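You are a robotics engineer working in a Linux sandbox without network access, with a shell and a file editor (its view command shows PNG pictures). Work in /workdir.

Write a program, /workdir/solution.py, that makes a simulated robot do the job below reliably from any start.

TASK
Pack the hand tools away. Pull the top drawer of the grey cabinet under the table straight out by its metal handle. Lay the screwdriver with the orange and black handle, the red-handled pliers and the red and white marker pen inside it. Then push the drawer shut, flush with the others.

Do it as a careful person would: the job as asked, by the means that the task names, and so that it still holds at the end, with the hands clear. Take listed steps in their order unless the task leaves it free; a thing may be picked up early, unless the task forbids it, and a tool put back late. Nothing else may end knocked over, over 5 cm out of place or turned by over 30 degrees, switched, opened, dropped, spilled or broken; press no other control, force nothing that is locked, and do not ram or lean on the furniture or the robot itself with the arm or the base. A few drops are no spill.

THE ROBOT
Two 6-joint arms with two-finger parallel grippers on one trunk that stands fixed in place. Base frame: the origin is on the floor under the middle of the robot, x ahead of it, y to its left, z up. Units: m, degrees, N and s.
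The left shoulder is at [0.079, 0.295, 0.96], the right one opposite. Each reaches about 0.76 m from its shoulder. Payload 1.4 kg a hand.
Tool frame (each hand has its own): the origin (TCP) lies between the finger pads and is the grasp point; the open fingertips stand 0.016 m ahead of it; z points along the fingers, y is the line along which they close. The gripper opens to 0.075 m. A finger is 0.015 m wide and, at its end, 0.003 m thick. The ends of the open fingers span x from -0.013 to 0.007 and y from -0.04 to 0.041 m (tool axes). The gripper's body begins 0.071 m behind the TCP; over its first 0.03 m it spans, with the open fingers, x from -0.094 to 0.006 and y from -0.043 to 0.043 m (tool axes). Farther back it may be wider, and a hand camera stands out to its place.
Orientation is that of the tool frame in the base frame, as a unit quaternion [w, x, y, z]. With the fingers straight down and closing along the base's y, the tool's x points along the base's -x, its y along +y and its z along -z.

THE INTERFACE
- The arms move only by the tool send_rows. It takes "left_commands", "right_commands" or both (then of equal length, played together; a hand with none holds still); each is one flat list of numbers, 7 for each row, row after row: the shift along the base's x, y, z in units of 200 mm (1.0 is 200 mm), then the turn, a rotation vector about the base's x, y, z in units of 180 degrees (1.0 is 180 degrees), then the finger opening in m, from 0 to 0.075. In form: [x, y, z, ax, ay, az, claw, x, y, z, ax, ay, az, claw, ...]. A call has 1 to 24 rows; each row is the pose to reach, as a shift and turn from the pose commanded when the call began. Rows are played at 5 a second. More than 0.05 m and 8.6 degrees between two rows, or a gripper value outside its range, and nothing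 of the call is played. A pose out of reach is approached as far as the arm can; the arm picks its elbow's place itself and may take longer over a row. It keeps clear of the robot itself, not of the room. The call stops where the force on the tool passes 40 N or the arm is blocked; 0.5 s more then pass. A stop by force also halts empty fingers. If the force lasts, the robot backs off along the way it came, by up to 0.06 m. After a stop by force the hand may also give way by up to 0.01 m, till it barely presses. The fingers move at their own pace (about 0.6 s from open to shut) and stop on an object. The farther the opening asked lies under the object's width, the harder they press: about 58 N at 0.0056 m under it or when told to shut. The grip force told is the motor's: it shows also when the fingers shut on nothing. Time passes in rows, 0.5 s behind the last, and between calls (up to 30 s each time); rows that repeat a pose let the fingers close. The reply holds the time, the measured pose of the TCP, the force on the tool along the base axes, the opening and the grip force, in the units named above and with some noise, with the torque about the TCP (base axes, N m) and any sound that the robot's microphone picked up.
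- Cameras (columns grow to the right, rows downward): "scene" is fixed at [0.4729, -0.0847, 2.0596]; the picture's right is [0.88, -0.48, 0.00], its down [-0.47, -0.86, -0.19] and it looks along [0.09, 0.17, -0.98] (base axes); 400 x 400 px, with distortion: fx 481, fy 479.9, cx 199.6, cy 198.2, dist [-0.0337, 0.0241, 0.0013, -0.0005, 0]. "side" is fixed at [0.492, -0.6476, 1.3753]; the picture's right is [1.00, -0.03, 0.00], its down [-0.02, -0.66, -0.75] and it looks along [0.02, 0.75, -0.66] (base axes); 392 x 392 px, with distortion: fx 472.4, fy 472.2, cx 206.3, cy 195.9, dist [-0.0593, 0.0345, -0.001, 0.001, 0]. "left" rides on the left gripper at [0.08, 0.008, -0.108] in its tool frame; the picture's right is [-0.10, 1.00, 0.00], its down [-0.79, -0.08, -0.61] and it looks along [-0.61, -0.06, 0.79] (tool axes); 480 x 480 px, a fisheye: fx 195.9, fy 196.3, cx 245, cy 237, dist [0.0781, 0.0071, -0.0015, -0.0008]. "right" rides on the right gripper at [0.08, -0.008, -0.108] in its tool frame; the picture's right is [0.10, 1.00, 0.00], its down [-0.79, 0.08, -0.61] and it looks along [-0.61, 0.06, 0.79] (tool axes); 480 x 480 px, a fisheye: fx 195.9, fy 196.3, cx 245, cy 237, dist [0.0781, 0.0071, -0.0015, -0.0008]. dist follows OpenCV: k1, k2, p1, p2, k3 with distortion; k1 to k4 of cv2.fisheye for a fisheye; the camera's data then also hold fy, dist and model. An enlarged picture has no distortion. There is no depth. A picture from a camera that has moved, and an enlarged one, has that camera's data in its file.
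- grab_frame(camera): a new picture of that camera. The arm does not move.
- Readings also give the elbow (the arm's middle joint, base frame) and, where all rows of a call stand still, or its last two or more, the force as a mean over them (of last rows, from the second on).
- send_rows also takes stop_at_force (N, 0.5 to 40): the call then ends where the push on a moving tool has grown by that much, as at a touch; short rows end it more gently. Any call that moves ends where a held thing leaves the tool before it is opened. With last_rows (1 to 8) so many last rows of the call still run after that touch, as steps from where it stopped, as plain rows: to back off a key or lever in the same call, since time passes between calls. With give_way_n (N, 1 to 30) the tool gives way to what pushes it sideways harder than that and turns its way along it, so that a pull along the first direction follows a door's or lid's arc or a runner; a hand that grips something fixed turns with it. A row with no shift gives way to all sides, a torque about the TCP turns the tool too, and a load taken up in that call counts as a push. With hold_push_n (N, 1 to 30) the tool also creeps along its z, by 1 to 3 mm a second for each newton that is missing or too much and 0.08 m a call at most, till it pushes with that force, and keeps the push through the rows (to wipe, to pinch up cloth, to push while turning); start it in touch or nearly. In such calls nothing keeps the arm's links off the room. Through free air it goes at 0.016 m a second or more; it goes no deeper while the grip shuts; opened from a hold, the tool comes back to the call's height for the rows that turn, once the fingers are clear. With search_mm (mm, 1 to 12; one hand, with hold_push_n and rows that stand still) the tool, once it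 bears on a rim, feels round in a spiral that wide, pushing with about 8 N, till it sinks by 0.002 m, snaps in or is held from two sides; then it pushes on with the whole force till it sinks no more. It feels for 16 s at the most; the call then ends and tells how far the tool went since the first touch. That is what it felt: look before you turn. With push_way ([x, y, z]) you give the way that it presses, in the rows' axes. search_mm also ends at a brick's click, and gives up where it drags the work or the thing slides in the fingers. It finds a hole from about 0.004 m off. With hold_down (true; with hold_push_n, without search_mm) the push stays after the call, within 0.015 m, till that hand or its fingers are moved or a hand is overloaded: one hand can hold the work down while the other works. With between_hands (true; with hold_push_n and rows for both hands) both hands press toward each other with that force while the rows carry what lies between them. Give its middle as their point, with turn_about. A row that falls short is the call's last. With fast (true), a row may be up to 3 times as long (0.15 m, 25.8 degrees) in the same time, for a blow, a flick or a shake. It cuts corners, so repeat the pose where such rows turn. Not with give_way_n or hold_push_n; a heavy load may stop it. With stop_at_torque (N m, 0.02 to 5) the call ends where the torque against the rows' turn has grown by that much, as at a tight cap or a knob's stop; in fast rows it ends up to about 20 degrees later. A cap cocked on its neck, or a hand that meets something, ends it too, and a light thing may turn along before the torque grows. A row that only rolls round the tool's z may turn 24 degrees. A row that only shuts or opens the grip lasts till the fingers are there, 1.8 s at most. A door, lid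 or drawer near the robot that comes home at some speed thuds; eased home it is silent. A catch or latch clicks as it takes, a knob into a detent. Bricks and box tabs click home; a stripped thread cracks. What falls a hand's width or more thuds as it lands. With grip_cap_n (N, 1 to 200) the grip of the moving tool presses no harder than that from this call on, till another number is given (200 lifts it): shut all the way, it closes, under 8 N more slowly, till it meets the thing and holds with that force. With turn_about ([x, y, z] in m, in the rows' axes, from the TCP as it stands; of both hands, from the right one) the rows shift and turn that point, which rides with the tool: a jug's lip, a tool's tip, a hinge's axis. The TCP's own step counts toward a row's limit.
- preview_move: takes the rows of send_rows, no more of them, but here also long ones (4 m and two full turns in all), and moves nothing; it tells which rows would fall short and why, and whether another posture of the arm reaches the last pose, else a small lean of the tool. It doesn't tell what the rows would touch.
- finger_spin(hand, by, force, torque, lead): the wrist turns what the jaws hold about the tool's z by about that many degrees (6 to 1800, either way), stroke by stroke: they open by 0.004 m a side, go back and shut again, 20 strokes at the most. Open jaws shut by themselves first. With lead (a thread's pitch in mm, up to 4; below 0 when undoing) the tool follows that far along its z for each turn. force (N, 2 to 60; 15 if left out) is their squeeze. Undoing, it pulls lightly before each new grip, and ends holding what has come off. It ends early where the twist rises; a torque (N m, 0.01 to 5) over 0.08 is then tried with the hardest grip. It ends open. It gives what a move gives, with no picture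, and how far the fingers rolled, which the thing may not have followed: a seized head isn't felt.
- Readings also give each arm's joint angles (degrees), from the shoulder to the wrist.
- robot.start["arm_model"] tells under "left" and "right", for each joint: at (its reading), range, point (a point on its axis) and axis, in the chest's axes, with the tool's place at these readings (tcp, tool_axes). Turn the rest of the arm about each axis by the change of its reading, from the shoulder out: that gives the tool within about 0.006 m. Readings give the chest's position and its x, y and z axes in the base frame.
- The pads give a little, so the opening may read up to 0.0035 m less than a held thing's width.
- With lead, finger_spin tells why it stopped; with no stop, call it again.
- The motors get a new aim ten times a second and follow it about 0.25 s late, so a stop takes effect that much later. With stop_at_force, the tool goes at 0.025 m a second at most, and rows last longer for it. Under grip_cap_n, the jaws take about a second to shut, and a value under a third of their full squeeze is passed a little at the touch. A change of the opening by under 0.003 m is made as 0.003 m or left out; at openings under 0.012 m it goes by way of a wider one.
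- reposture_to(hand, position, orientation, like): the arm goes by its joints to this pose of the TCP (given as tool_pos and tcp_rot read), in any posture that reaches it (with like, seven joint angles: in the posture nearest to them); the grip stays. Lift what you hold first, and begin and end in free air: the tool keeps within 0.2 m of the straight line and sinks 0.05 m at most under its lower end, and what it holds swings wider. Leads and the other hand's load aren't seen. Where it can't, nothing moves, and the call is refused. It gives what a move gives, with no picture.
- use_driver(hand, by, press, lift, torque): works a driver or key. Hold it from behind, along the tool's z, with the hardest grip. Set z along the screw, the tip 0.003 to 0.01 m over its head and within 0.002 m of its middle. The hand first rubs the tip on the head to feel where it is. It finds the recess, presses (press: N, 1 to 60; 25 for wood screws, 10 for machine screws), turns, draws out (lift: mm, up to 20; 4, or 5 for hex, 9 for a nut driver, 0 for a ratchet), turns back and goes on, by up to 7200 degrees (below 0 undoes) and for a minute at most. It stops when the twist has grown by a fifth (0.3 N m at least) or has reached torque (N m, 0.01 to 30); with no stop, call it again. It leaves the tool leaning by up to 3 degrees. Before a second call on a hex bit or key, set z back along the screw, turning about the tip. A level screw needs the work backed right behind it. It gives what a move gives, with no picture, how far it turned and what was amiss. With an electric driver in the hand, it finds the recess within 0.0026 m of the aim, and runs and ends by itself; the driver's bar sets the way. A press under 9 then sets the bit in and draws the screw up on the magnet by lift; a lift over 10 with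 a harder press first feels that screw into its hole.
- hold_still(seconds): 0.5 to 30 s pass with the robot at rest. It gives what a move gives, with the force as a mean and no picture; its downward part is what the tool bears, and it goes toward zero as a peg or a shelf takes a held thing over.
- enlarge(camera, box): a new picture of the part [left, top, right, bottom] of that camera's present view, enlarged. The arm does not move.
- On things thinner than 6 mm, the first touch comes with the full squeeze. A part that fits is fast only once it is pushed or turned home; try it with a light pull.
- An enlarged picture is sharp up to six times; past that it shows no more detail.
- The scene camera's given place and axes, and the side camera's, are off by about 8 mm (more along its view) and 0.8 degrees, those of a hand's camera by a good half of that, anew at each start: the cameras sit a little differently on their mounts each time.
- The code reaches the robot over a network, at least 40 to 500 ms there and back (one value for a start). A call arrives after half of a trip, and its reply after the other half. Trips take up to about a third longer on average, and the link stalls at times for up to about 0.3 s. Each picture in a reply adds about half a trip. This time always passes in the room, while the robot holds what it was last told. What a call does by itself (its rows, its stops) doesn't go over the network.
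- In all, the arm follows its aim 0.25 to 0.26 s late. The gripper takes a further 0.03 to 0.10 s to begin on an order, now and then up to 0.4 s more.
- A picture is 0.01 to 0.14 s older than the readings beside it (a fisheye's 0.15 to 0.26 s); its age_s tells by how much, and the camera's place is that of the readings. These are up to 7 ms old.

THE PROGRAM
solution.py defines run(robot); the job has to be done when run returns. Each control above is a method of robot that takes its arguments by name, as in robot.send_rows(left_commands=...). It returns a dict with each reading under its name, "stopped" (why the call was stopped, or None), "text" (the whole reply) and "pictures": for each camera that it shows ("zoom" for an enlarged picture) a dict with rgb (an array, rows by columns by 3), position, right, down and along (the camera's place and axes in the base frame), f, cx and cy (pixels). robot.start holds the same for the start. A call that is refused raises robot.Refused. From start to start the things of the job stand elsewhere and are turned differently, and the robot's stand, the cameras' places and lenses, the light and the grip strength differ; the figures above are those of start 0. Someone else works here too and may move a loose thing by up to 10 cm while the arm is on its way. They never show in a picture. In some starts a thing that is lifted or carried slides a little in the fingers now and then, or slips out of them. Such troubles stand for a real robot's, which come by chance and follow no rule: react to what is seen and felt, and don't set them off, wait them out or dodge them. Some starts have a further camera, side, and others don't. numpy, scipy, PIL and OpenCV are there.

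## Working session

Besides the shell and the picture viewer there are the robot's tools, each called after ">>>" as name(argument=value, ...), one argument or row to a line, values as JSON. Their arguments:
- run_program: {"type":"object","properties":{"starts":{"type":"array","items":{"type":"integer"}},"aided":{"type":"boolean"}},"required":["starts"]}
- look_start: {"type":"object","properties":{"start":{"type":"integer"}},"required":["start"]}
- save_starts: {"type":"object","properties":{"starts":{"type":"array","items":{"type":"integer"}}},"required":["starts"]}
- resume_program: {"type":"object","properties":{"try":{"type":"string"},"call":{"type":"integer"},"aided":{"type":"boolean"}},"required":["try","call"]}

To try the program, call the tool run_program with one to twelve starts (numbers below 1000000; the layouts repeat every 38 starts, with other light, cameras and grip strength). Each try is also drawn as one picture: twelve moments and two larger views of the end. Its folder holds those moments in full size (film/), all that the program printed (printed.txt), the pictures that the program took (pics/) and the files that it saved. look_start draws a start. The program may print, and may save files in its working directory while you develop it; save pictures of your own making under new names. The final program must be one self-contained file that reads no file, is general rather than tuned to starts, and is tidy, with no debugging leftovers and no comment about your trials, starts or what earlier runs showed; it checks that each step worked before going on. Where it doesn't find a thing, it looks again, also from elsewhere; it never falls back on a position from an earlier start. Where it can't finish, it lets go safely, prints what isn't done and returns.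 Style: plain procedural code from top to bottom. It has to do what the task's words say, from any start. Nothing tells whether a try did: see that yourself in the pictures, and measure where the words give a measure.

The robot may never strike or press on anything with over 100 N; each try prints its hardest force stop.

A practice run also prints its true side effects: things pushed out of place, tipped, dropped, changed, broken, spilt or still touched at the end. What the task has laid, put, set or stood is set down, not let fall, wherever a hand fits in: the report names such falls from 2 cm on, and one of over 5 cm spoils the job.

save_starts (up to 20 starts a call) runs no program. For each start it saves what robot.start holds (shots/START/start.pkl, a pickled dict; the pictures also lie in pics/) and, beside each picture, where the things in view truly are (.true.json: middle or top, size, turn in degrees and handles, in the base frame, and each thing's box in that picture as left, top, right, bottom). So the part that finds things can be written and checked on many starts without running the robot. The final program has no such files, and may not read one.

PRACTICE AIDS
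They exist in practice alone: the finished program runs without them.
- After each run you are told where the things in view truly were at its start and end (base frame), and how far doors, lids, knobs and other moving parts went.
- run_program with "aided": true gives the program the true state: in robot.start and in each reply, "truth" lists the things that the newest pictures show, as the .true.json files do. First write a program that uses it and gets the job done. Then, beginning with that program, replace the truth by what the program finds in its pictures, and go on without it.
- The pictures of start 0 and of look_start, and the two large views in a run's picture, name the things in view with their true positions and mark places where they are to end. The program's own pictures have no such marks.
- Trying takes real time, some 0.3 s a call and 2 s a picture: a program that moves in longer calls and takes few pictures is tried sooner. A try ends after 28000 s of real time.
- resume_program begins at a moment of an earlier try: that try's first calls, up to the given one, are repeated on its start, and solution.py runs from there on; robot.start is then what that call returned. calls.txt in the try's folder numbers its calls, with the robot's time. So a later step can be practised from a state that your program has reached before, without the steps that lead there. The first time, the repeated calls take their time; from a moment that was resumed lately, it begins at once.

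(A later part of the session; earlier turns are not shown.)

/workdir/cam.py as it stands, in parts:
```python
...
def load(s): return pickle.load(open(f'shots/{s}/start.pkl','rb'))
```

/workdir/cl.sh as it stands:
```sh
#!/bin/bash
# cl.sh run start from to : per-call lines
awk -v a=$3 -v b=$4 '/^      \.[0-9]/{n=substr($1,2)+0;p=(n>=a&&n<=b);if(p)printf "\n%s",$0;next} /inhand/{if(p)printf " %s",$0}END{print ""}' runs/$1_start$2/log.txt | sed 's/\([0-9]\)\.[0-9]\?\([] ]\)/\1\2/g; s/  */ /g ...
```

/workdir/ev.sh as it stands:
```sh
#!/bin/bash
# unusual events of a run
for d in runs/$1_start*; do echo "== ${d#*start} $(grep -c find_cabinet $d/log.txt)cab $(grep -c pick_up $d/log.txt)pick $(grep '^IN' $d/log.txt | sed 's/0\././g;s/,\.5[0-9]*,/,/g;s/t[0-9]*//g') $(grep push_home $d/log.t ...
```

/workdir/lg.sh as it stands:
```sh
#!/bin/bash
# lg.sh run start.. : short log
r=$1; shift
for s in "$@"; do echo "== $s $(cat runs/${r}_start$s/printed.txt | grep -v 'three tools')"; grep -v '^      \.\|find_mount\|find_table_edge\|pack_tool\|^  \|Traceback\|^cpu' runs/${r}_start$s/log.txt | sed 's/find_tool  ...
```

>>> run_program(
  starts=[193,231,269,196,200,201,205,207,214,215,216,194],
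  aided=true,
)

```text
start 193: the program ran to its end; ended at 530 s after 244 calls; force stops 2, the hardest at 40 N; side effects: none; picture: runs/029_start193/film.png
truly, at the start (base frame, m): top drawer middle [0.621, 0.168, 0.537], slid to 0.0 (shut 0.0, open 0.315); cross screwdriver middle [0.395, 0.364, 0.775], turned -35.0 degrees; pliers middle [0.754, 0.474, 0.768], turned -49.0 degrees; marker pen middle [0.607, 0.147, 0.769], turned -14.0 degrees
truly, at the end (base frame, m): top drawer middle [0.621, 0.168, 0.537], slid to 0.0001 (shut 0.0, open 0.315); cross screwdriver middle [0.642, 0.242, 0.531], turned 46.0 degrees; pliers middle [0.688, 0.185, 0.523], turned 47.0 degrees; marker pen middle [0.671, 0.242, 0.525], turned 49.0 degrees; scorched armature middle [0.436, 0.623, 0.768], turned -53.0 degrees; parts tray middle [0.456, 0.64, 0.767], turned -45.0 degrees; rear wheelset middle [0.49, 0.625, 0.769], turned -70.0 degrees
truly, parts that move: top drawer slides from 0 (shut) to 315 (open) mm: 0 at the start, 0 to 290.7 on the way, 0.1 at the end; second drawer slides from 0 (shut) to 315 (open) mm: 0 at the start, 0 to 0 on the way, 0 at the end; third drawer slides from 0 (shut) to 315 (open) mm: 0 at the start, 0 to 0 on the way, 0 at the end; fourth drawer slides from 0 (shut) to 315 (open) mm: 0 at the start, 0 to 0 on the way, 0 at the end; armature tester button slides from 0 (shut) to 3 (open) mm: -0 at the start, -0 to -0 on the way, -0 at the end; gauss meter button slides from 0 (shut) to 3 (open) mm: -0 at the start, -0 to -0 on the way, -0 at the end; parts box latch turns from 0 (shut) to 110 (open) degrees: 13 at the start, 13 to 13 on the way, 13 at the end; parts box lid turns from 0 (shut) to 172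 (open) degrees: 6.8 at the start, 6.8 to 6.8 on the way, 6.8 at the end
The three tools are in the drawer, and it is shut.

start 231: the program ran to its end; ended at 303 s after 169 calls; force stops 3, the hardest at 40 N; side effects: none; picture: runs/029_start231/film.png
truly, at the start (base frame, m): top drawer middle [0.621, 0.168, 0.537], slid to 0.0 (shut 0.0, open 0.315); cross screwdriver middle [0.395, 0.364, 0.775], turned -35.0 degrees; pliers middle [0.754, 0.474, 0.768], turned -49.0 degrees; marker pen middle [0.607, 0.147, 0.769], turned -14.0 degrees; parts brush middle [0.594, 0.439, 0.768], turned -37.0 degrees; scorched armature middle [0.436, 0.623, 0.768], turned -53.0 degrees; rear wheelset middle [0.489, 0.625, 0.769], turned -70.0 degrees; parts tray middle [0.456, 0.64, 0.767], turned -45.0 degrees; split tyre middle [0.417, 0.651, 0.767], turned -45.0 degrees; motor armature middle [0.465, 0.661, 0.768], turned -25.0 degrees; sponge middle [0.735, 0.326, 0.776]; chipped motor magnet middle [0.437, 0.685, 0.768], turned -45.0 degrees; cleaning rag middle [0.646, 0.192, 0.623], its own corners [[0.487, 0.183, 0.623], [0.648, 0.036, 0.624], [0.797, 0.198, 0.623], [0.636, 0.345, 0.624]], 100% lying open; armature tester button middle [0.63, 0.659, 0.787], slid to -0.0 (shut 0.0, open 0.003)
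truly, at the end (base frame, m): top drawer middle [0.414, -0.038, 0.537], slid to 0.2918 (shut 0.0, open 0.315); cross screwdriver middle [0.43, 0.043, 0.531], turned 47.0 degrees; top drawer inside top [0.466, 0.014, 0.516], turned -45.0 degrees; pliers middle [0.756, 0.475, 0.768], turned -52.0 degrees; marker pen middle [0.607, 0.147, 0.769], turned -14.0 degrees; motor armature middle [0.465, 0.661, 0.768], turned -25.0 degrees; chipped motor magnet middle [0.437, 0.685, 0.768], turned -45.0 degrees; split tyre middle [0.417, 0.651, 0.767], turned -45.0 degrees; scorched armature middle [0.436, 0.623, 0.768], turned -53.0 degrees; parts tray middle [0.456, 0.64, 0.767], turned -45.0 degrees; rear wheelset middle [0.489, 0.625, 0.769], turned -70.0 degrees; gauss meter middle [0.544, 0.799, 0.772], turned -45.0 degrees; armature tester button middle [0.63, 0.659, 0.787], slid to -0.0 (shut 0.0, open 0.003); armature tester middle [0.643, 0.7, 0.775], turned -45.0 degrees; brush holder middle [0.312, 0.801, 0.769], turned -45.0 degrees; motor armature middle [0.296, 0.784, 0.765], turned -150.0 degrees
truly, parts that move: top drawer slides from 0 (shut) to 315 (open) mm: 0 at the start, 0 to 291.8 on the way, 291.8 at the end; armature tester button slides from 0 (shut) to 3 (open) mm: -0 at the start, -0 to -0 on the way, -0 at the end; second drawer slides from 0 (shut) to 315 (open) mm: 0 at the start, 0 to 0 on the way, 0 at the end; third drawer slides from 0 (shut) to 315 (open) mm: 0 at the start, 0 to 0 on the way, 0 at the end; fourth drawer slides from 0 (shut) to 315 (open) mm: 0 at the start, 0 to 0 on the way, 0 at the end; fifth drawer slides from 0 (shut) to 315 (open) mm: 0 at the start, 0 to 0 on the way, 0 at the end; gauss meter button slides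 from 0 (shut) to 3 (open) mm: -0 at the start, -0 to -0 on the way, -0 at the end; parts box latch turns from 0 (shut) to 110 (open) degrees: 13 at the start, 13 to 13 on the way, 13 at the end
Trouble: the left arm is blocked.
The left hand could not be taken away: the left arm is blocked.
Trouble: the left arm is blocked.
The left hand could not be taken away: the left arm is blocked.
Trouble: the left arm is blocked.
The left hand could not be taken away: the left arm is blocked.
Trouble: the left arm is blocked.
The left hand could not be taken away: the left arm is blocked.
Stopped: the left arm is blocked.
The left hand could not be taken away: the left arm is blocked.
Not done: packing the pliers, packing the marker, shutting the drawer.

start 269: the program ran to its end; ended at 437 s after 246 calls; force stops 1, the hardest at 40 N; side effects: none; picture: runs/029_start269/film.png
truly, at the start (base frame, m): top drawer middle [0.621, 0.168, 0.537], slid to 0.0 (shut 0.0, open 0.315); cross screwdriver middle [0.395, 0.364, 0.775], turned -35.0 degrees; pliers middle [0.754, 0.474, 0.768], turned -49.0 degrees; marker pen middle [0.607, 0.147, 0.769], turned -14.0 degrees; parts brush middle [0.594, 0.439, 0.768], turned -37.0 degrees; scorched armature middle [0.436, 0.623, 0.768], turned -53.0 degrees
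truly, at the end (base frame, m): top drawer middle [0.621, 0.168, 0.537], slid to -0.0 (shut 0.0, open 0.315); cross screwdriver middle [0.642, 0.248, 0.531], turned 41.0 degrees; pliers middle [0.68, 0.216, 0.523], turned -151.0 degrees; marker pen middle [0.671, 0.141, 0.525], turned 14.0 degrees; parts box latch middle [0.244, 0.81, 0.782], turned to 13.0 degrees (shut 0.0, open 110.0); parts box middle [0.27, 0.832, 0.77], turned -45.0 degrees; scorched armature middle [0.436, 0.623, 0.768], turned -53.0 degrees; parts tray middle [0.456, 0.64, 0.767], turned -45.0 degrees; motor armature middle [0.465, 0.661, 0.768], turned -25.0 degrees; rear wheelset middle [0.489, 0.625, 0.769], turned -70.0 degrees
truly, parts that move: top drawer slides from 0 (shut) to 315 (open) mm: 0 at the start, 0 to 300.4 on the way, -0 at the end; parts box latch turns from 0 (shut) to 110 (open) degrees: 13 at the start, 13 to 13 on the way, 13 at the end; parts box lid turns from 0 (shut) to 172 (open) degrees: 6.8 at the start, 6.8 to 6.8 on the way, 6.8 at the end; second drawer slides from 0 (shut) to 315 (open) mm: 0 at the start, 0 to 0 on the way, 0 at the end; third drawer slides from 0 (shut) to 315 (open) mm: 0 at the start, 0 to 0 on the way, 0 at the end; fourth drawer slides from 0 (shut) to 315 (open) mm: 0 at the start, 0 to 0 on the way, 0 at the end; armature tester button slides from 0 (shut) to 3 (open) mm: -0 at the start, -0 to -0 on the way, -0 at the end; cleaner start button slides from 0 (shut) to 3 (open) mm: -0 at the start, -0 to -0 on the way, -0 at the end
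The three tools are in the drawer, and it is shut.

start 196: the program ran to its end; ended at 621 s after 310 calls; force stops 0; side effects: none; picture: runs/029_start196/film.png
truly, at the start (base frame, m): top drawer middle [0.656, 0.062, 0.537], slid to 0.0 (shut 0.0, open 0.315); cross screwdriver middle [0.402, 0.327, 0.775], turned 30.0 degrees; pliers middle [0.707, 0.38, 0.768], turned 110.0 degrees; marker pen middle [0.602, 0.014, 0.769], turned -139.0 degrees; parts brush middle [0.629, 0.332, 0.768], turned -37.0 degrees; scorched armature middle [0.472, 0.517, 0.768], turned -53.0 degrees; split tyre middle [0.453, 0.544, 0.767], turned -45.0 degrees; rear wheelset middle [0.525, 0.519, 0.769], turned -70.0 degrees; parts tray middle [0.491, 0.534, 0.767], turned -45.0 degrees; motor armature middle [0.5, 0.555, 0.768], turned -25.0 degrees
truly, at the end (base frame, m): top drawer middle [0.656, 0.062, 0.537], slid to -0.0 (shut 0.0, open 0.315); cross screwdriver middle [0.718, 0.094, 0.531], turned 12.0 degrees; pliers middle [0.672, 0.131, 0.54], turned 62.0 degrees; marker pen middle [0.617, 0.03, 0.529], turned 123.0 degrees; parts box latch middle [0.279, 0.704, 0.782], turned to 13.0 degrees (shut 0.0, open 110.0); parts box lid middle [0.306, 0.727, 0.786], turned to 6.8 degrees (shut 0.0, open 172.0); motor armature middle [0.326, 0.687, 0.774], turned -107.0 degrees; parts box middle [0.306, 0.726, 0.77], turned -45.0 degrees; motor armature middle [0.332, 0.678, 0.765], turned -150.0 degrees; slot car chassis middle [0.319, 0.722, 0.771], turned -45.0 degrees; slot car chassis middle [0.327, 0.728, 0.771], turned -45.0 degrees; brush holder middle [0.348, 0.695, 0.769], turned -45.0 degrees; slot car chassis middle [0.334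, 0.735, 0.771], turned -45.0 degrees; body clip middle [0.355, 0.709, 0.769], turned -45.0 degrees; throttle plunger middle [0.107, 0.914, 0.81], slid to -0.0 (shut 0.0, open 0.013); speed controller middle [0.113, 0.919, 0.779], turned -45.0 degrees
truly, parts that move: top drawer slides from 0 (shut) to 315 (open) mm: 0 at the start, 0 to 295 on the way, -0 at the end; parts box lid turns from 0 (shut) to 172 (open) degrees: 6.8 at the start, 6.8 to 6.8 on the way, 6.8 at the end; second drawer slides from 0 (shut) to 315 (open) mm: 0 at the start, 0 to 0 on the way, 0 at the end; third drawer slides from 0 (shut) to 315 (open) mm: 0 at the start, 0 to 0 on the way, 0 at the end; fourth drawer slides from 0 (shut) to 315 (open) mm: 0 at the start, 0 to 0 on the way, 0 at the end; armature tester button slides from 0 (shut) to 3 (open) mm: -0 at the start, -0 to -0 on the way, -0 at the end; gauss meter button slides from 0 (shut) to 3 (open) mm: -0 at the start, -0 to -0 on the way, -0 at the end; parts box latch turns from 0 (shut) to 110 (open) degrees: 13 at the start, 13 to 13 on the way, 13 at the end
The three tools are in the drawer, and it is shut.

start 200: the program ran to its end; ended at 425 s after 233 calls; force stops 0; side effects: none; picture: runs/029_start200/film.png
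truly, at the start (base frame, m): top drawer middle [0.656, 0.062, 0.537], slid to 0.0 (shut 0.0, open 0.315); cross screwdriver middle [0.465, 0.138, 0.775], turned 50.0 degrees; pliers middle [0.696, 0.43, 0.768], turned -51.0 degrees; marker pen middle [0.548, 0.062, 0.769], turned 124.0 degrees; parts brush middle [0.629, 0.332, 0.768], turned -37.0 degrees; scorched armature middle [0.472, 0.517, 0.768], turned -53.0 degrees; rear wheelset middle [0.525, 0.519, 0.769], turned -70.0 degrees; split tyre middle [0.453, 0.544, 0.767], turned -45.0 degrees; parts tray middle [0.491, 0.534, 0.767], turned -45.0 degrees; motor armature middle [0.5, 0.555, 0.768], turned -25.0 degrees; sponge middle [0.771, 0.219, 0.776]
truly, at the end (base frame, m): top drawer middle [0.656, 0.062, 0.537], slid to -0.0 (shut 0.0, open 0.315); parts box latch middle [0.279, 0.704, 0.782], turned to 13.0 degrees (shut 0.0, open 110.0); motor end bell middle [0.273, 0.741, 0.773], turned -42.0 degrees; motor bulkhead middle [0.28, 0.732, 0.766], turned 39.0 degrees; parts box lid middle [0.306, 0.727, 0.786], turned to 6.8 degrees (shut 0.0, open 172.0); parts box middle [0.306, 0.726, 0.77], turned -45.0 degrees; rear axle middle [0.283, 0.766, 0.773], turned -58.0 degrees; slot car chassis middle [0.319, 0.722, 0.771], turned -45.0 degrees; short rear axle middle [0.291, 0.768, 0.774], turned -51.0 degrees; slot car chassis middle [0.327, 0.728, 0.771], turned -45.0 degrees; brush holder middle [0.348, 0.695, 0.769], turned -45.0 degrees; slot car chassis middle [0.334, 0.735, 0.771], turned -45.0 degrees; body clip middle [0.355, 0.709, 0.769], turned -45.0 degrees; throttle plunger middle [0.107, 0.914, 0.81], slid to -0.0 (shut 0.0, open 0.013); speed controller middle [0.113, 0.919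, 0.779], turned -45.0 degrees; controller lead middle [0.186, 0.936, 0.765]
truly, parts that move: top drawer slides from 0 (shut) to 315 (open) mm: 0 at the start, 0 to 292.3 on the way, -0 at the end; parts box latch turns from 0 (shut) to 110 (open) degrees: 13 at the start, 13 to 13 on the way, 13 at the end; parts box lid turns from 0 (shut) to 172 (open) degrees: 6.8 at the start, 6.8 to 6.8 on the way, 6.8 at the end; second drawer slides from 0 (shut) to 315 (open) mm: 0 at the start, 0 to 0 on the way, 0 at the end; third drawer slides from 0 (shut) to 315 (open) mm: 0 at the start, 0 to 0 on the way, 0 at the end; throttle plunger slides from 0 (shut) to 13 (open) mm: -0 at the start, -0 to -0 on the way, -0 at the end; armature tester button slides from 0 (shut) to 3 (open) mm: -0 at the start, -0 to -0 on the way, -0 at the end; cleaner start button slides from 0 (shut) to 3 (open) mm: -0 at the start, -0 to -0 on the way, -0 at the end
The three tools are in the drawer, and it is shut.

start 201: the program ran to its end; ended at 523 s after 276 calls; force stops 0; side effects: none; picture: runs/029_start201/film.png
truly, at the start (base frame, m): top drawer middle [0.585, 0.062, 0.537], slid to 0.0 (shut 0.0, open 0.315); cross screwdriver middle [0.32, 0.331, 0.775], turned 114.0 degrees; pliers middle [0.728, 0.398, 0.768], turned -43.0 degrees; marker pen middle [0.649, 0.113, 0.769], turned 105.0 degrees; parts brush middle [0.559, 0.332, 0.768], turned -37.0 degrees
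truly, at the end (base frame, m): top drawer middle [0.585, 0.062, 0.537], slid to -0.0 (shut 0.0, open 0.315); cross screwdriver middle [0.601, 0.128, 0.531], turned 67.0 degrees; pliers middle [0.66, 0.108, 0.523], turned 64.0 degrees; marker pen middle [0.542, 0.107, 0.526], turned -116.0 degrees; parts box latch middle [0.209, 0.704, 0.782], turned to 13.0 degrees (shut 0.0, open 110.0); motor magnet middle [0.237, 0.7, 0.772], turned -141.0 degrees; parts box lid middle [0.235, 0.727, 0.786], turned to 6.8 degrees (shut 0.0, open 172.0); motor armature middle [0.255, 0.687, 0.774], turned -107.0 degrees; slot car tyre middle [0.227, 0.729, 0.772], turned -45.0 degrees; motor armature middle [0.252, 0.681, 0.765], turned -120.0 degrees; motor armature middle [0.261, 0.678, 0.765], turned -150.0 degrees; parts box middle [0.235, 0.726, 0.77], turned -45.0 degrees; slot car chassis middle [0.248, 0.722, 0.771], turned -45.0 degrees; slot car chassis middle [0.256, 0.728, 0.771], turned -45.0 degrees; brush holder middle [0.277, 0.695, 0.769], turned -45.0 degrees; slot car chassis middle [0.263, 0.735, 0.771], turned -45.0 degrees
truly, parts that move: top drawer slides from 0 (shut) to 315 (open) mm: 0 at the start, 0 to 301.1 on the way, -0 at the end; parts box lid turns from 0 (shut) to 172 (open) degrees: 6.8 at the start, 6.8 to 6.8 on the way, 6.8 at the end; second drawer slides from 0 (shut) to 315 (open) mm: 0 at the start, 0 to 0 on the way, 0 at the end; third drawer slides from 0 (shut) to 315 (open) mm: 0 at the start, 0 to 0 on the way, 0 at the end; fourth drawer slides from 0 (shut) to 315 (open) mm: 0 at the start, 0 to 0 on the way, 0 at the end; gauss meter button slides from 0 (shut) to 3 (open) mm: -0 at the start, -0 to -0 on the way, -0 at the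 end; armature tester button slides from 0 (shut) to 3 (open) mm: -0 at the start, -0 to -0 on the way, -0 at the end; cleaner start button slides from 0 (shut) to 3 (open) mm: -0 at the start, -0 to -0 on the way, -0 at the end
The three tools are in the drawer, and it is shut.

start 205: the program ran to its end; ended at 673 s after 411 calls; force stops 1, the hardest at 40 N; side effects: none; picture: runs/029_start205/film.png
truly, at the start (base frame, m): top drawer middle [0.656, 0.062, 0.537], slid to 0.0 (shut 0.0, open 0.315); cross screwdriver middle [0.369, 0.296, 0.775], turned -128.0 degrees; pliers middle [0.727, 0.439, 0.768], turned 119.0 degrees; marker pen middle [0.58, 0.164, 0.769], turned 72.0 degrees; parts brush middle [0.629, 0.332, 0.768], turned -37.0 degrees
truly, at the end (base frame, m): top drawer middle [0.656, 0.062, 0.537], slid to -0.0 (shut 0.0, open 0.315); cross screwdriver middle [0.663, 0.105, 0.531], turned -139.0 degrees; pliers middle [0.713, 0.071, 0.524], turned -139.0 degrees; marker pen middle [0.652, 0.011, 0.538], turned -64.0 degrees; parts box latch middle [0.279, 0.704, 0.782], turned to 13.0 degrees (shut 0.0, open 110.0); parts box lid middle [0.306, 0.727, 0.786], turned to 6.8 degrees (shut 0.0, open 172.0); parts box middle [0.306, 0.726, 0.77], turned -45.0 degrees; slot car chassis middle [0.319, 0.722, 0.771], turned -45.0 degrees; slot car chassis middle [0.327, 0.728, 0.771], turned -45.0 degrees; brush holder middle [0.348, 0.695, 0.769], turned -45.0 degrees; slot car chassis middle [0.334, 0.735, 0.771], turned -45.0 degrees; body clip middle [0.355, 0.709, 0.769], turned -45.0 degrees; speed controller middle [0.113, 0.919, 0.779], turned -45.0 degrees; parts tray middle [0.491, 0.534, 0.767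], turned -45.0 degrees
truly, parts that move: top drawer slides from 0 (shut) to 315 (open) mm: 0 at the start, 0 to 286.8 on the way, -0 at the end; parts box latch turns from 0 (shut) to 110 (open) degrees: 13 at the start, 13 to 13 on the way, 13 at the end; parts box lid turns from 0 (shut) to 172 (open) degrees: 6.8 at the start, 6.8 to 6.8 on the way, 6.8 at the end; second drawer slides from 0 (shut) to 315 (open) mm: 0 at the start, 0 to 0 on the way, 0 at the end; third drawer slides from 0 (shut) to 315 (open) mm: 0 at the start, 0 to 0 on the way, 0 at the end; armature tester button slides from 0 (shut) to 3 (open) mm: -0 at the start, -0 to -0 on the way, -0 at the end; gauss meter button slides from 0 (shut) to 3 (open) mm: -0 at the start, -0 to -0 on the way, -0 at the end; cleaner start button slides from 0 (shut) to 3 (open) mm: -0 at the start, -0 to -0 on the way, -0 at the end
The three tools are in the drawer, and it is shut.

start 207: the program ran to its end; ended at 427 s after 233 calls; force stops 0; side effects: none; picture: runs/029_start207/film.png
truly, at the start (base frame, m): top drawer middle [0.585, 0.062, 0.537], slid to 0.0 (shut 0.0, open 0.315); cross screwdriver middle [0.275, 0.278, 0.775], turned 44.0 degrees; pliers middle [0.713, 0.374, 0.768], turned -68.0 degrees; marker pen middle [0.638, 0.085, 0.769], turned -175.0 degrees; split tyre middle [0.382, 0.544, 0.767], turned -45.0 degrees; scorched armature middle [0.401, 0.517, 0.768], turned -53.0 degrees; chipped motor magnet middle [0.402, 0.578, 0.768], turned -45.0 degrees; parts tray middle [0.421, 0.534, 0.767], turned -45.0 degrees; motor armature middle [0.43, 0.555, 0.768], turned -25.0 degrees; rear wheelset middle [0.454, 0.519, 0.769], turned -70.0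 degrees; motor armature middle [0.261, 0.678, 0.765], turned -150.0 degrees; motor armature middle [0.255, 0.687, 0.774], turned -107.0 degrees; motor armature middle [0.252, 0.681, 0.765], turned -120.0 degrees; brush holder middle [0.277, 0.695, 0.769], turned -45.0 degrees; parts box latch middle [0.209, 0.704, 0.782], turned to 13.0 degrees (shut 0.0, open 110.0); gear guard middle [0.271, 0.702, 0.767], turned -45.0 degrees
truly, at the end (base frame, m): top drawer middle [0.585, 0.062, 0.537], slid to 0.0001 (shut 0.0, open 0.315); cross screwdriver middle [0.607, 0.139, 0.531], turned 38.0 degrees; pliers middle [0.633, 0.037, 0.523], turned -120.0 degrees; marker pen middle [0.595, 0.055, 0.528], turned 59.0 degrees; split tyre middle [0.382, 0.544, 0.767], turned -45.0 degrees; throttle plunger middle [0.037, 0.914, 0.81], slid to -0.0 (shut 0.0, open 0.013); scorched armature middle [0.401, 0.517, 0.768], turned -53.0 degrees; speed controller middle [0.042, 0.919, 0.779], turned -45.0 degrees; parts tray middle [0.421, 0.534, 0.767], turned -45.0 degrees; controller lead middle [0.115, 0.936, 0.765]; rear wheelset middle [0.454, 0.519, 0.769], turned -70.0 degrees
truly, parts that move: top drawer slides from 0 (shut) to 315 (open) mm: 0 at the start, 0 to 299.7 on the way, 0.1 at the end; parts box latch turns from 0 (shut) to 110 (open) degrees: 13 at the start, 13 to 13 on the way, 13 at the end; parts box lid turns from 0 (shut) to 172 (open) degrees: 6.8 at the start, 6.8 to 6.8 on the way, 6.8 at the end; second drawer slides from 0 (shut) to 315 (open) mm: 0 at the start, 0 to 0 on the way, 0 at the end; third drawer slides from 0 (shut) to 315 (open) mm: 0 at the start, 0 to 0 on the way, 0 at the end; bench scale tare button slides from 0 (shut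) to 2 (open) mm: -0 at the start, -0 to -0 on the way, -0 at the end; fourth drawer slides from 0 (shut) to 315 (open) mm: 0 at the start, 0 to 0 on the way, 0 at the end; cleaner start button slides from 0 (shut) to 3 (open) mm: -0 at the start, -0 to -0 on the way, -0 at the end
The three tools are in the drawer, and it is shut.

start 214: the program ran to its end; ended at 376 s after 191 calls; force stops 0; side effects: none; picture: runs/029_start214/film.png
truly, at the start (base frame, m): top drawer middle [0.585, 0.133, 0.537], slid to 0.0 (shut 0.0, open 0.315); cross screwdriver middle [0.338, 0.311, 0.775], turned 135.0 degrees; pliers middle [0.718, 0.476, 0.768], turned -47.0 degrees; marker pen middle [0.672, 0.112, 0.769], turned 46.0 degrees; parts brush middle [0.559, 0.403, 0.768], turned -37.0 degrees; scorched armature middle [0.401, 0.588, 0.768], turned -53.0 degrees; rear wheelset middle [0.454, 0.589, 0.769], turned -70.0 degrees; split tyre middle [0.382, 0.615, 0.767], turned -45.0 degrees; parts tray middle [0.421, 0.605, 0.767], turned -45.0 degrees
truly, at the end (base frame, m): top drawer middle [0.585, 0.133, 0.537], slid to -0.0 (shut 0.0, open 0.315); cross screwdriver middle [0.602, 0.216, 0.531], turned 43.0 degrees; pliers middle [0.651, 0.119, 0.523], turned -128.0 degrees; marker pen middle [0.657, 0.204, 0.524], turned 43.0 degrees; parts box latch middle [0.209, 0.774, 0.782], turned to 13.0 degrees (shut 0.0, open 110.0); parts box lid middle [0.235, 0.798, 0.786], turned to 6.8 degrees (shut 0.0, open 172.0); motor end bell middle [0.202, 0.812, 0.773], turned -42.0 degrees; slot car chassis middle [0.248, 0.793, 0.771], turned -45.0 degrees; parts box middle [0.235, 0.797, 0.77], turned -45.0 degrees; slot car chassis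 middle [0.256, 0.799, 0.771], turned -45.0 degrees; body clip middle [0.284, 0.78, 0.769], turned -45.0 degrees; slot car chassis middle [0.263, 0.806, 0.771], turned -45.0 degrees; parts tray middle [0.421, 0.605, 0.767], turned -45.0 degrees; rear wheelset middle [0.454, 0.589, 0.769], turned -70.0 degrees; gauss meter button middle [0.494, 0.725, 0.787], slid to -0.0 (shut 0.0, open 0.003); speed controller middle [0.042, 0.99, 0.779], turned -45.0 degrees
truly, parts that move: top drawer slides from 0 (shut) to 315 (open) mm: 0 at the start, 0 to 287.1 on the way, -0 at the end; parts box latch turns from 0 (shut) to 110 (open) degrees: 13 at the start, 13 to 13 on the way, 13 at the end; second drawer slides from 0 (shut) to 315 (open) mm: 0 at the start, 0 to 0 on the way, 0 at the end; third drawer slides from 0 (shut) to 315 (open) mm: 0 at the start, 0 to 0 on the way, 0 at the end; armature tester button slides from 0 (shut) to 3 (open) mm: -0 at the start, -0 to -0 on the way, -0 at the end; fourth drawer slides from 0 (shut) to 315 (open) mm: 0 at the start, 0 to 0 on the way, 0 at the end; gauss meter button slides from 0 (shut) to 3 (open) mm: -0 at the start, -0 to -0 on the way, -0 at the end; parts box lid turns from 0 (shut) to 172 (open) degrees: 6.8 at the start, 6.8 to 6.8 on the way, 6.8 at the end
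The three tools are in the drawer, and it is shut.

start 215: the program ran to its end; ended at 365 s after 191 calls; force stops 1, the hardest at 40 N; side effects: none; picture: runs/029_start215/film.png
truly, at the start (base frame, m): top drawer middle [0.585, 0.133, 0.537], slid to 0.0 (shut 0.0, open 0.315); cross screwdriver middle [0.401, 0.334, 0.775], turned -22.0 degrees; pliers middle [0.7, 0.498, 0.768], turned 136.0 degrees; marker pen middle [0.61, 0.18, 0.769], turned 97.0 degrees; parts brush middle [0.559, 0.403, 0.768], turned -37.0 degrees; sponge middle [0.7, 0.29, 0.776]; scorched armature middle [0.401, 0.588, 0.768], turned -53.0 degrees; rear wheelset middle [0.454, 0.589, 0.769], turned -70.0 degrees
truly, at the end (base frame, m): top drawer middle [0.585, 0.133, 0.537], slid to 0.0 (shut 0.0, open 0.315); cross screwdriver middle [0.601, 0.214, 0.531], turned 45.0 degrees; pliers middle [0.637, 0.148, 0.523], turned 63.0 degrees; marker pen middle [0.7, 0.243, 0.523], turned 103.0 degrees; scorched armature middle [0.401, 0.588, 0.768], turned -53.0 degrees; parts tray middle [0.421, 0.605, 0.767], turned -45.0 degrees; motor armature middle [0.43, 0.625, 0.768], turned -25.0 degrees; rear wheelset middle [0.454, 0.589, 0.769], turned -70.0 degrees; speed controller middle [0.042, 0.99, 0.779], turned -45.0 degrees
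truly, parts that move: top drawer slides from 0 (shut) to 315 (open) mm: 0 at the start, 0 to 291 on the way, 0 at the end; gauss meter button slides from 0 (shut) to 3 (open) mm: -0 at the start, -0 to -0 on the way, -0 at the end; second drawer slides from 0 (shut) to 315 (open) mm: 0 at the start, 0 to 0 on the way, 0 at the end; third drawer slides from 0 (shut) to 315 (open) mm: 0 at the start, 0 to 0 on the way, 0 at the end; fourth drawer slides from 0 (shut) to 315 (open) mm: 0 at the start, 0 to 0 on the way, 0 at the end; fifth drawer slides from 0 (shut) to 315 (open) mm: 0 at the start, 0 to 0 on the way, 0 at the end; armature tester button slides from 0 (shut) to 3 (open) mm: -0 at the start, -0 to -0 on the way, -0 at the end; parts box latch turns from 0 (shut) to 110 (open) degrees: 13 at the start, 13 to 13 on the way, 13 at the end
The three tools are in the drawer, and it is shut.

start 216: the program ran to its end; ended at 452 s after 232 calls; force stops 0; side effects: none; picture: runs/029_start216/film.png
truly, at the start (base frame, m): top drawer middle [0.621, 0.097, 0.537], slid to 0.0 (shut 0.0, open 0.315); cross screwdriver middle [0.469, 0.233, 0.775], turned -167.0 degrees; pliers middle [0.748, 0.436, 0.768], turned -41.0 degrees; marker pen middle [0.692, 0.022, 0.769], turned -71.0 degrees; parts brush middle [0.594, 0.368, 0.768], turned -37.0 degrees; scorched armature middle [0.436, 0.552, 0.768], turned -53.0 degrees; rear wheelset middle [0.49, 0.554, 0.769], turned -70.0 degrees; split tyre middle [0.417, 0.58, 0.767], turned -45.0 degrees; parts tray middle [0.456, 0.569, 0.767], turned -45.0 degrees; sponge middle [0.735, 0.255, 0.776]
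truly, at the end (base frame, m): top drawer middle [0.621, 0.097, 0.537], slid to 0.0001 (shut 0.0, open 0.315); cross screwdriver middle [0.648, 0.185, 0.531], turned 58.0 degrees; pliers middle [0.701, 0.105, 0.523], turned -122.0 degrees; marker pen middle [0.675, 0.171, 0.525], turned 61.0 degrees; parts box lid middle [0.27, 0.763, 0.786], turned to 6.8 degrees (shut 0.0, open 172.0); parts box middle [0.27, 0.761, 0.77], turned -45.0 degrees; parts tray middle [0.456, 0.569, 0.767], turned -45.0 degrees; rear wheelset middle [0.49, 0.554, 0.769], turned -70.0 degrees
truly, parts that move: top drawer slides from 0 (shut) to 315 (open) mm: 0 at the start, 0 to 305.1 on the way, 0.1 at the end; parts box lid turns from 0 (shut) to 172 (open) degrees: 6.8 at the start, 6.8 to 6.8 on the way, 6.8 at the end; second drawer slides from 0 (shut) to 315 (open) mm: 0 at the start, 0 to 0 on the way, 0 at the end; third drawer slides from 0 (shut) to 315 (open) mm: 0 at the start, 0 to 0 on the way, 0 at the end; armature tester button slides from 0 (shut) to 3 (open) mm: -0 at the start, -0 to -0 on the way, -0 at the end; bench scale tare button slides from 0 (shut) to 2 (open) mm: -0 at the start, -0 to -0 on the way, -0 at the end; cleaner start button slides from 0 (shut) to 3 (open) mm: -0 at the start, -0 to -0 on the way, -0 at the end; gauss meter button slides from 0 (shut) to 3 (open) mm: -0 at the start, -0 to -0 on the way, -0 at the end
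The three tools are in the drawer, and it is shut.

start 194: the program ran to its end; ended at 437 s after 237 calls; force stops 0; side effects: none; picture: runs/029_start194/film.png
truly, at the start (base frame, m): top drawer middle [0.656, 0.133, 0.537], slid to 0.0 (shut 0.0, open 0.315); cross screwdriver middle [0.323, 0.298, 0.775], turned 106.0 degrees; pliers middle [0.702, 0.476, 0.768], turned 123.0 degrees; marker pen middle [0.715, 0.035, 0.769], turned -121.0 degrees; parts brush middle [0.629, 0.403, 0.768], turned -37.0 degrees; scorched armature middle [0.472, 0.588, 0.768], turned -53.0 degrees
truly, at the end (base frame, m): top drawer middle [0.655, 0.132, 0.537], slid to 0.0007 (shut 0.0, open 0.315); cross screwdriver middle [0.678, 0.225, 0.531], turned 61.0 degrees; pliers middle [0.771, 0.148, 0.523], turned 52.0 degrees; marker pen middle [0.72, 0.211, 0.525], turned -122.0 degrees; parts box lid middle [0.306, 0.798, 0.786], turned to 6.8 degrees (shut 0.0, open 172.0); scorched armature middle [0.472, 0.588, 0.768], turned -53.0 degrees; throttle plunger middle [0.107, 0.984, 0.81], slid to -0.0 (shut 0.0, open 0.013); parts tray middle [0.491, 0.605, 0.767], turned -45.0 degrees; motor armature middle [0.5, 0.625, 0.768], turned -25.0 degrees; speed controller middle [0.113, 0.99, 0.779], turned -45.0 degrees; rear wheelset middle [0.525, 0.589, 0.769], turned -70.0 degrees
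truly, parts that move: top drawer slides from 0 (shut) to 315 (open) mm: 0 at the start, 0 to 292.9 on the way, 0.7 at the end; parts box latch turns from 0 (shut) to 110 (open) degrees: 13 at the start, 13 to 13 on the way, 13 at the end; parts box lid turns from 0 (shut) to 172 (open) degrees: 6.8 at the start, 6.8 to 6.8 on the way, 6.8 at the end; second drawer slides from 0 (shut) to 315 (open) mm: 0 at the start, 0 to 0 on the way, 0 at the end; third drawer slides from 0 (shut) to 315 (open) mm: 0 at the start, 0 to 0 on the way, 0 at the end; fourth drawer slides from 0 (shut) to 315 (open) mm: 0 at the start, 0 to 0 on the way, 0 at the end; armature tester button slides from 0 (shut) to 3 (open) mm: -0 at the start, -0 to -0 on the way, -0 at the end; throttle plunger slides from 0 (shut) to 13 (open) mm: -0 at the start, -0 to -0 on the way, -0 at the end
The three tools are in the drawer, and it is shut.
```

```bash
cd /workdir && ./ev.sh 029 | uniq -f2 | head -70; ./lg.sh 029 231 | awk '/^==/{print} / pli /{p=1} / mar /{p=0} p' | head -12
```

```text
== 193 2cab 6pick IN <.066,-.037,-179> <.074,.035,-178> <.046,-.016,-176> <.170,.000,100> .2906 True (-0.021 0.056 0.575)
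 !! 85 pack_tool/pick_up/feel_down/nudge/reach stopped in row 1 (left hand): the force on the tool passed its limit a
 !! 99 run/pack_tool/pick_up/nudge/reach stopped in row 1 (left hand): the force on the tool passed its limit a
 !! 110 run/pack_tool/lay_down/carry/follow {'left hand out of reach, approached as far as the arm can': 'row 23 (
== 194 2cab 4pick IN <.054,-.049,-164> <.042,.071,-173> <.033,-.009,13> <.171,-.000,100> .2929 True (-0.029 0.069 0.564)
== 196 2cab 6pick IN <.066,.022,147> <.072,-.037,-163> <.182,-.004,-102> <.169,.001,100> .2901 True (-0.026 0.066 0.582)
== 200 2cab 4pick IN <.055,.042,178> <.048,-.028,-164> <.201,-.023,-103> <.158,.004,100> .285 True (-0.027 0.082 0.566)
 !! 194 run/pack_tool/lay_down/carry/follow stopped in row 8 (right hand): the held thing left the tool; the comma
 194 lay_down False TRUE<.116,.011,.552,-116>t166
== 201 2cab 5pick IN <.078,-.035,-158> <.050,.021,-161> <.134,-.063,19> <.172,.001,100> .2927 True (-0.030 0.086 0.564)
== 205 2cab 10pick IN <.083,-.025,-4> <.071,.035,-4> <.157,.034,71> <.153,.000,102> .2759 True (-0.030 0.054 0.567)
 !! 136 run/pack_tool/pick_up/nudge/reach stopped in row 1 (left hand): the force on the tool passed its limit a
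 !! 150 run/pack_tool/lay_down/carry/follow stopped in row 6 (left hand): the held thing left the tool; the comman
 150 lay_down False TRUE<-.499,-.213,.768,-103>t1
 ## moved 181 parts brush [-21. -29. .] 11.0
 !! 181 run/pack_tool/lay_down/carry/follow stopped in row 10 (left hand): the held thing left the tool; the comma
 181 lay_down False TRUE<-.337,-.252,.768,-70>t1
 !! 212 run/pack_tool/lay_down/carry/follow stopped in row 8 (left hand): the held thing left the tool; the comman
 212 lay_down False TRUE<-.332,-.250,.768,-74>t1
== 207 2cab 4pick IN <.073,-.039,173> <.127,.052,15> <.141,.012,-166> <.182,.008,100> .2997 True (-0.020 0.068 0.577)
== 214 2cab 3pick IN <.059,-.047,178> <.093,.056,7> <.028,.000,178> <.165,.000,100> .2869 True (-0.020 0.059 0.561)
== 215 2cab 4pick IN <.065,-.047,180> <.085,.025,-162> <-.026,.002,-122> <.170,.000,100> .2909 True (-0.026 0.063 0.547)
 !! 97 run/pack_tool/pick_up/nudge/reach stopped in row 1 (left hand): the force on the tool passed its limit a
== 216 2cab 4pick IN <.066,-.043,-167> <.085,.051,13> <.057,-.013,-164> <.184,-.000,100> .3048 True (-0.027 0.074 0.578)
 ## moved 79 pliers [-31. 27. .] -25.0
 ## moved 152 marker pen [23. 5. 1.] -5.0
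== 231 2cab 6pick IN <.066,-.046,-178> <-.470,-.121,.768,83> <-.133,.006,.769,121> <.171,.000,100> .2918 
 !! 86 pack_tool/pick_up/feel_down/nudge/reach stopped in row 1 (left hand): the force on the tool passed its limit a
 !! 100 run/pack_tool/pick_up/set_fingers/reach stopped in row 3 (left hand): the force on the tool passed its limit a
 105 pick_up False 
 !! 112 run/run/pack_tool/approach/travel/follow {'left hand out of reach, approached as far as the arm can': 'row 3 (r
 !! 117 pack_tool/pick_up/feel_down/reach stopped in row 3 (left hand): the force on the tool passed its limit a
 139 pick_up False 
 !! 140 pack_tool/seek_on_table/views_of_table/park/travel/follow {'left hand out of reach, approached as far as the arm can': 'row 7 (r
 !! 141 pack_tool/seek_on_table/views_of_table/park/travel/follow {'left hand out of reach, approached as far as the arm can': 'row 1 (r
 !! 143 <module>/run/run/let_go/park/travel/follow {'left hand out of reach, approached as far as the arm can': 'row 3 (r
 !! 144 <module>/run/run/let_go/park/travel/follow {'left hand out of reach, approached as far as the arm can': 'row 1 (r
 !! 146 pack_tool/seek_on_table/views_of_table/park/travel/follow {'left hand out of reach, approached as far as the arm can': 'row 1 (r
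 !! 149 <module>/run/run/let_go/park/travel/follow {'left hand out of reach, approached as far as the arm can': 'row 1 (r
 !! 152 pack_tool/seek_on_table/views_of_table/park/travel/follow {'left hand out of reach, approached as far as the arm can': 'row 1 (r
 !! 155 <module>/run/run/let_go/park/travel/follow {'left hand out of reach, approached as far as the arm can': 'row 1 (r
 !! 158 pack_tool/seek_on_table/views_of_table/park/travel/follow {'left hand out of reach, approached as far as the arm can': 'row 1 (r
 !! 161 <module>/run/run/let_go/park/travel/follow {'left hand out of reach, approached as far as the arm can': 'row 1 (r
 !! 164 run/run/shut_drawer/park/travel/follow {'left hand out of reach, approached as far as the arm can': 'row 1 (r
 !! 167 <module>/run/run/let_go/park/travel/follow {'left hand out of reach, approached as far as the arm can': 'row 1 (r
== 269 2cab 5pick IN <.071,-.040,176> <.066,.008,-16> <.126,.055,149> <.179,.005,94> .3001 True (-0.030 0.041 0.576)
 !! 93 run/pack_tool/pick_up/nudge/reach stopped in row 1 (left hand): the force on the tool passed its limit a
== 231 Trouble: the left arm is blocked.
75 pli .79 sp.00 s <-.003,-.006,-.008,2> [L 0 2 25 40 5.6 <-.086,-.150,165>] 
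78 pli .79 sp.03 l <.016,.033,-.008,1> [L 0 4 30 25 6.6 <-.086,-.180,165>] 
81 pli .84 sp.05 l <.022,.028,-.008,-1> fd .018 
92 pli .66 sp.00 l <-.016,.014,-.008,-1>
92 still_there True pick False 
108 pli .79 sp.01 s <-.002,-.006,-.008,2> [L 180 3 -30 -10 6.2 <-.086,-.120,-0>] 
111 pli .81 sp.03 l <-.004,.027,-.008,-0> [L 180 3 -30 -10 6.7 <-.086,-.120,-0>] 
115 pli .86 sp.04 l <-.005,.027,-.008,-1> fd .009 
124 pli .38 sp.00 l <-.018,-.033,-.008,2>
124 still_there True pick False 
!! 143 <module>/run/run/let_go/park/travel/follow {'L hand out of reach, approached as far as the arm can': 'row 3 (r
```

```bash
cd /workdir && ./cl.sh 029 231 115 146; python3 - <<'E'
import pickle
d=pickle.load(open('shots/3/start.pkl','rb'))['arm_model']['left']
print(d)
E
```

```text
 .116 l6 [683 487 798] lag [-9 -3 -21] rot [-1 2 -0] F [6 1 -0] gap 0.0402 0 [-21 76 32 44 88 104]
 .117 l3 [690 492 790] lag [-8 -6 -9] rot [-1 2 -0] F [-0 -0 -1] gap 0.0402 0 [-21 86 14 52 87 104]
 .118 l1 [686 491 771] lag [-2 -2 -13] rot [-0 1 0] F [-2 -0 -3] gap 0.0402 0 [-22 89 12 52 87 103]
 .119 l1 [687 496 777] lag [0 -1 -2] rot [0 0 0] F [0 -1 -1] gap 0.0402 0 [-22 91 7 54 87 103]
 .120 l1 [686 495 771] lag [-0 -1 -2] rot [0 0 0] F [-11 -4 -4] gap 0.0402 0 [-22 94 2 56 87 103]
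 .121 l1 [690 501 778] lag [4 0 8] rot [0 -1 0] F [-10 -5 -3] gap 0.0402 0 [-22 94 2 55 87 103]
 .122 l1 [697 504 790] lag [10 3 26] rot [1 -3 0] F [-7 -3 -2] gap 0.0402 0 [-22 93 2 53 87 103]
 .125 l1 [699 505 794] lag [13 4 33] rot [1 -4 0] F [1 1 2] gap 0.0402 0 [-22 92 2 53 87 103]
 .126 l1 [699 505 794] lag [12 4 36] rot [1 -4 0] F [-1 -0 2] gap 0.0402 0 [-22 93 2 53 87 103]
 .127 l1 [699 505 794] lag [12 4 38] rot [1 -4 0] F [1 1 3] gap 0.0402 0 [-22 92 2 53 87 103]
 .128 l1 [698 504 789] lag [11 4 37] rot [1 -3 0] F [-9 -5 3] gap 0.0402 0 [-22 93 2 52 86 103]
 .129 l1 [700 505 794] lag [14 4 44] rot [1 -4 -0] F [-6 -2 3] gap 0.0402 0 [-22 93 2 52 86 103]
 .130 l1 [698 504 791] lag [12 4 44] rot [0 -4 -0] F [8 3 6] gap 0.0331 0 [-22 93 2 53 86 103]
 .131 l1 [698 503 790] lag [12 3 44] rot [0 -4 -0] F [5 3 5] gap 0.0261 0 [-22 93 1 53 86 103]
 .132 l1 [699 504 789] lag [12 3 45] rot [1 -4 -0] F [6 2 6] gap 0.0191 0 [-22 94 1 53 86 103]
 .133 l6 [706 508 793] lag [20 7 49] rot [2 -6 -0] F [7 4 4] gap 0 34 [-22 93 2 50 86 103] ih [13 -10 -10] 1 1
 .134 l6 [706 508 793] lag [20 7 49] rot [2 -6 -0] F [7 2 5] gap 0 35 [-22 93 2 50 86 103] ih [13 -10 -10] 1 1
 .135 l6 [706 508 793] lag [20 7 49] rot [2 -6 -0] F [7 3 5] gap 0 35 [-22 93 2 50 86 103] ih [13 -10 -10] 1 1
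 .136 l6 [706 508 793] lag [20 7 49] rot [2 -6 -0] F [7 3 4] gap 0 35 [-22 93 2 50 86 103] ih [13 -10 -10] 1 1
 .137 l5 [709 511 797] lag [2 2 4] rot [0 -0 0] F [-8 -4 -4] gap 0 35 [-23 92 4 48 86 103] ih [13 -14 -14] 1 1
 .138 l6 [711 512 801] lag [4 3 8] rot [0 -1 0] F [3 1 0] gap 0.0402 0 [-23 92 5 47 86 103]
 .139 l3 [704 499 837] lag [6 5 17] rot [1 -2 -0] F [9 3 3] gap 0.0402 0 [-21 87 3 55 88 103]
 .140 l23 [612 570 918] lag [500 -21 -50] rot [3 -25 37] F [-5 -2 -4] gap 0.0402 0 [-31 76 3 74 88 87]
 .141 l17 [604 573 928] lag [492 -18 -40] rot [4 -27 35] F [-0 -1 0] gap 0.0402 0 [-31 75 2 75 88 85]
 .142 l17 [587 585 920] lag [476 -6 -49] rot [4 -25 34] F [6 4 4] gap 0.0402 0 [-33 75 3 77 88 82]
 .143 l16 [536 622 931] lag [424 30 -37] rot [6 -20 31] F [7 6 6] gap 0.0402 0 [-39 73 3 82 88 72]
 .144 l14 [526 624 927] lag [415 32 -41] rot [7 -19 29] F [-2 -4 -3] gap 0.0402 0 [-39 73 2 84 88 71]
 .145 l14 [517 629 924] lag [406 37 -45] rot [7 -18 28] F [2 2 0] gap 0.0402 0 [-40 72 4 84 88 69]
 .146 l14 [508 633 926] lag [396 41 -43] rot [7 -17 28] F [-5 -5 -6] gap 0.0402 0 [-41 73 3 85 88 67]
{'at': [13.41, 9.52, 0.0, 94.26, 75.93, 89.46, 13.54], 'range': [[-148.0, 173.0], [-88.0, 118.0], [0.0, 0.0], [2.0, 175.0], [-88.0, 88.0], [2.0, 178.0], [-118.0, 118.0]], 'point': [[0.06, 0.3, -0.0409], [0.0794, 0.2953, 0.0], [0.0794, 0.2953, 0.0], [0.1219, 0.2852, 0.2604], [0.3673, 0.2267, 0.2603], [0.4061, 0.2175, 0.1865], [0.3677, 0.2263, 0.151]], 'axis': [[0.0, 0.0, -1.0], [0.2319, 0.9727, 0.0], [0.0, 0.0, 0.0], [0.2319, 0.9727, 0.0], [0.2319, 0.9727, 0.0], [0.9727, -0.2319, 0.0051], [-0.0028, 0.0103, 0.9999]], 'slides': [False, False, False, False, False, False, False], 'tcp': [0.3241, 0.2248, 0.0199], 'tool_axes': [[-1.0, -0.0023, -0.0027], [-0.0022, 0.9999, -0.0103], [0.0028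, -0.0103, -0.9999]]}
```

```bash
cd /workdir && ./lg.sh 029 205 | awk '/^==/{print} / pli /{p=1} / mar /{p=0} p' | cut -c1-120; ./cl.sh 029 205 143 150;  ./cl.sh 029 205 178 181; ./cl.sh 029 205 209 212
```

```text
== 205 
117 pli .76 sp.00 s <.016,.013,-.008,-1> [L 0 5 -30 10 4.9 <.080,.050,180>] 
120 pli .83 sp.02 l <.006,-.012,-.008,-0> [L 0 5 -30 5 5.5 <.100,.050,180>] 
123 pli .85 sp.02 l <.006,-.006,-.008,1> fd .010 
135 pli .83 sp.01 l <-.004,-.003,-.008,1>
135 still_there True pick True 
150 lay False TRUE<-.499,-.213,.768,-103>t1
152 pli .75 sp.00 s <.016,.013,-.008,-1> [L 180 6 30 25 6.3 <.080,.040,-165>] 
156 pli .81 sp.03 l <-.005,-.002,-.008,2> [L 180 5 30 30 7.2 <-.086,-.240,-15>] 
159 pli .81 sp.01 l <-.009,.001,-.008,2> fd .011 
168 pli .74 sp.00 l <.003,.000,-.008,1>
168 still_there True pick True 
## moved 181 parts brush [-21. -29. .] 11.0
181 lay False TRUE<-.337,-.252,.768,-70>t1
183 pli .72 sp.02 s <.017,.003,-.008,-2> [L 180 0 0 20 2.0 <-.086,-.240,-0>] 
186 pli .82 sp.03 l <-.005,.001,-.008,0> [L 180 0 0 20 2.3 <-.086,-.210,-0>] 
189 pli .82 sp.02 l <-.007,.007,-.008,0> fd .004 
200 pli .77 sp.01 l <-.000,.009,-.008,1>
200 still_there True pick True 
212 lay False TRUE<-.332,-.250,.768,-74>t1
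214 pli .71 sp.00 s <.017,.004,-.008,-2> [L 180 2 5 20 3.1 <-.086,-.240,-0>] 
217 pli .80 sp.00 l <-.008,.000,-.008,2> [L 180 2 5 25 3.2 <-.086,-.210,-0>] 
220 pli .82 sp.01 l <-.009,.007,-.008,2> fd .004 
232 pli .68 sp.00 l <-.001,.009,-.008,2>
232 still_there True pick True fd .006 
252 lay True TRUE<-.084,-.218,.768,-3>t1
254 pli .70 sp.00 s <-.000,-.011,-.008,-0> [R 180 0 0 35 1.0 <.060,.030,-0>] 
258 pli .79 sp.01 r <-.021,.013,-.008,2> [R 180 0 0 35 1.2 <.060,.030,-0>] 
261 pli .80 sp.01 r <-.020,.008,-.008,2> fd .009 
271 pli .65 sp.00 r <.003,.004,-.008,2>
271 still_there True pick True 
286 find_drawer .007 fd .001 
298 lay True TRUE<.072,.034,.524,-4>t1
301 pli .72 sp.00 rD <-.011,.017,-.008,4>

 .143 l1 [716 419 789] lag [4 0 17] rot [0 -1 -0] F [4 0 3] gap 0.0259 0 [-12 81 24 44 100 101]
 .144 l1 [716 419 788] lag [3 0 19] rot [0 -1 -0] F [-1 -0 4] gap 0.0259 0 [-12 81 25 43 100 101]
 .145 l1 [715 419 787] lag [2 -0 20] rot [0 -1 -0] F [7 1 4] gap 0.0189 0 [-12 81 25 43 100 101]
 .146 l6 [715 419 786] lag [2 -0 19] rot [0 -1 -0] F [-12 -2 3] gap 0.0157 5 [-12 81 25 43 100 101] ih [-4 2 -1] -1 1
 .147 l6 [714 419 786] lag [1 -0 19] rot [0 -1 -0] F [5 -0 4] gap 0.0157 11 [-12 80 26 43 100 101] ih [-4 1 -1] 0 1
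 .148 l6 [714 419 786] lag [1 -0 19] rot [0 -1 -0] F [4 1 3] gap 0.0154 22 [-12 80 26 43 100 101] ih [-4 1 -1] 0 1
 .149 l6 [714 419 786] lag [1 -0 19] rot [0 -1 -0] F [4 0 4] gap 0.015 59 [-12 80 26 43 100 101] ih [-5 1 -1] 0 1
 .150 l8 [718 422 863] lag [4 2 -35] rot [0 -1 0] F [1 0 0] gap 0 45 [-10 62 52 25 105 100] ih [-1 8 -83] 2 1

 .178 l6 [731 430 785] lag [12 0 26] rot [0 -3 -0] F [-8 -2 3] gap 0.014 22 [-13 84 21 34 68 -75] ih [4 1 -0] -2 1
 .179 l6 [730 430 786] lag [11 0 27] rot [0 -3 -0] F [6 1 3] gap 0.0136 60 [-13 84 22 34 68 -75] ih [3 0 -0] -2 1
 .180 l9 [716 425 863] lag [-13 -2 -37] rot [-1 4 0] F [-1 -0 -4] gap 0.0136 60 [-11 65 42 30 73 -76] ih [4 -7 -6] -1 6
 .181 l19 [600 296 873] lag [130 135 21] rot [1 1 -43] F [0 -0 -0] gap 0 0 [11 42 86 12 120 -31] ih [6 -21 -99] -11 1

 .209 l6 [613 361 779] lag [4 3 24] rot [1 -1 0] F [-6 1 5] gap 0.0518 11 [-7 68 45 48 80 -30] ih [10 -8 5] 1 1
 .210 l6 [613 361 779] lag [4 3 24] rot [0 -1 0] F [-5 -0 5] gap 0.0514 22 [-7 68 44 48 80 -30] ih [10 -8 5] 1 1
 .211 l6 [613 361 779] lag [4 3 24] rot [0 -1 0] F [-4 -0 6] gap 0.0514 58 [-7 68 44 48 80 -30] ih [10 -8 5] 2 1
 .212 l8 [592 358 875] lag [-1 1 -7] rot [0 0 0] F [2 0 0] gap 0 41 [-7 63 33 68 80 -30] ih [-9 -9 -90] -4 1
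```

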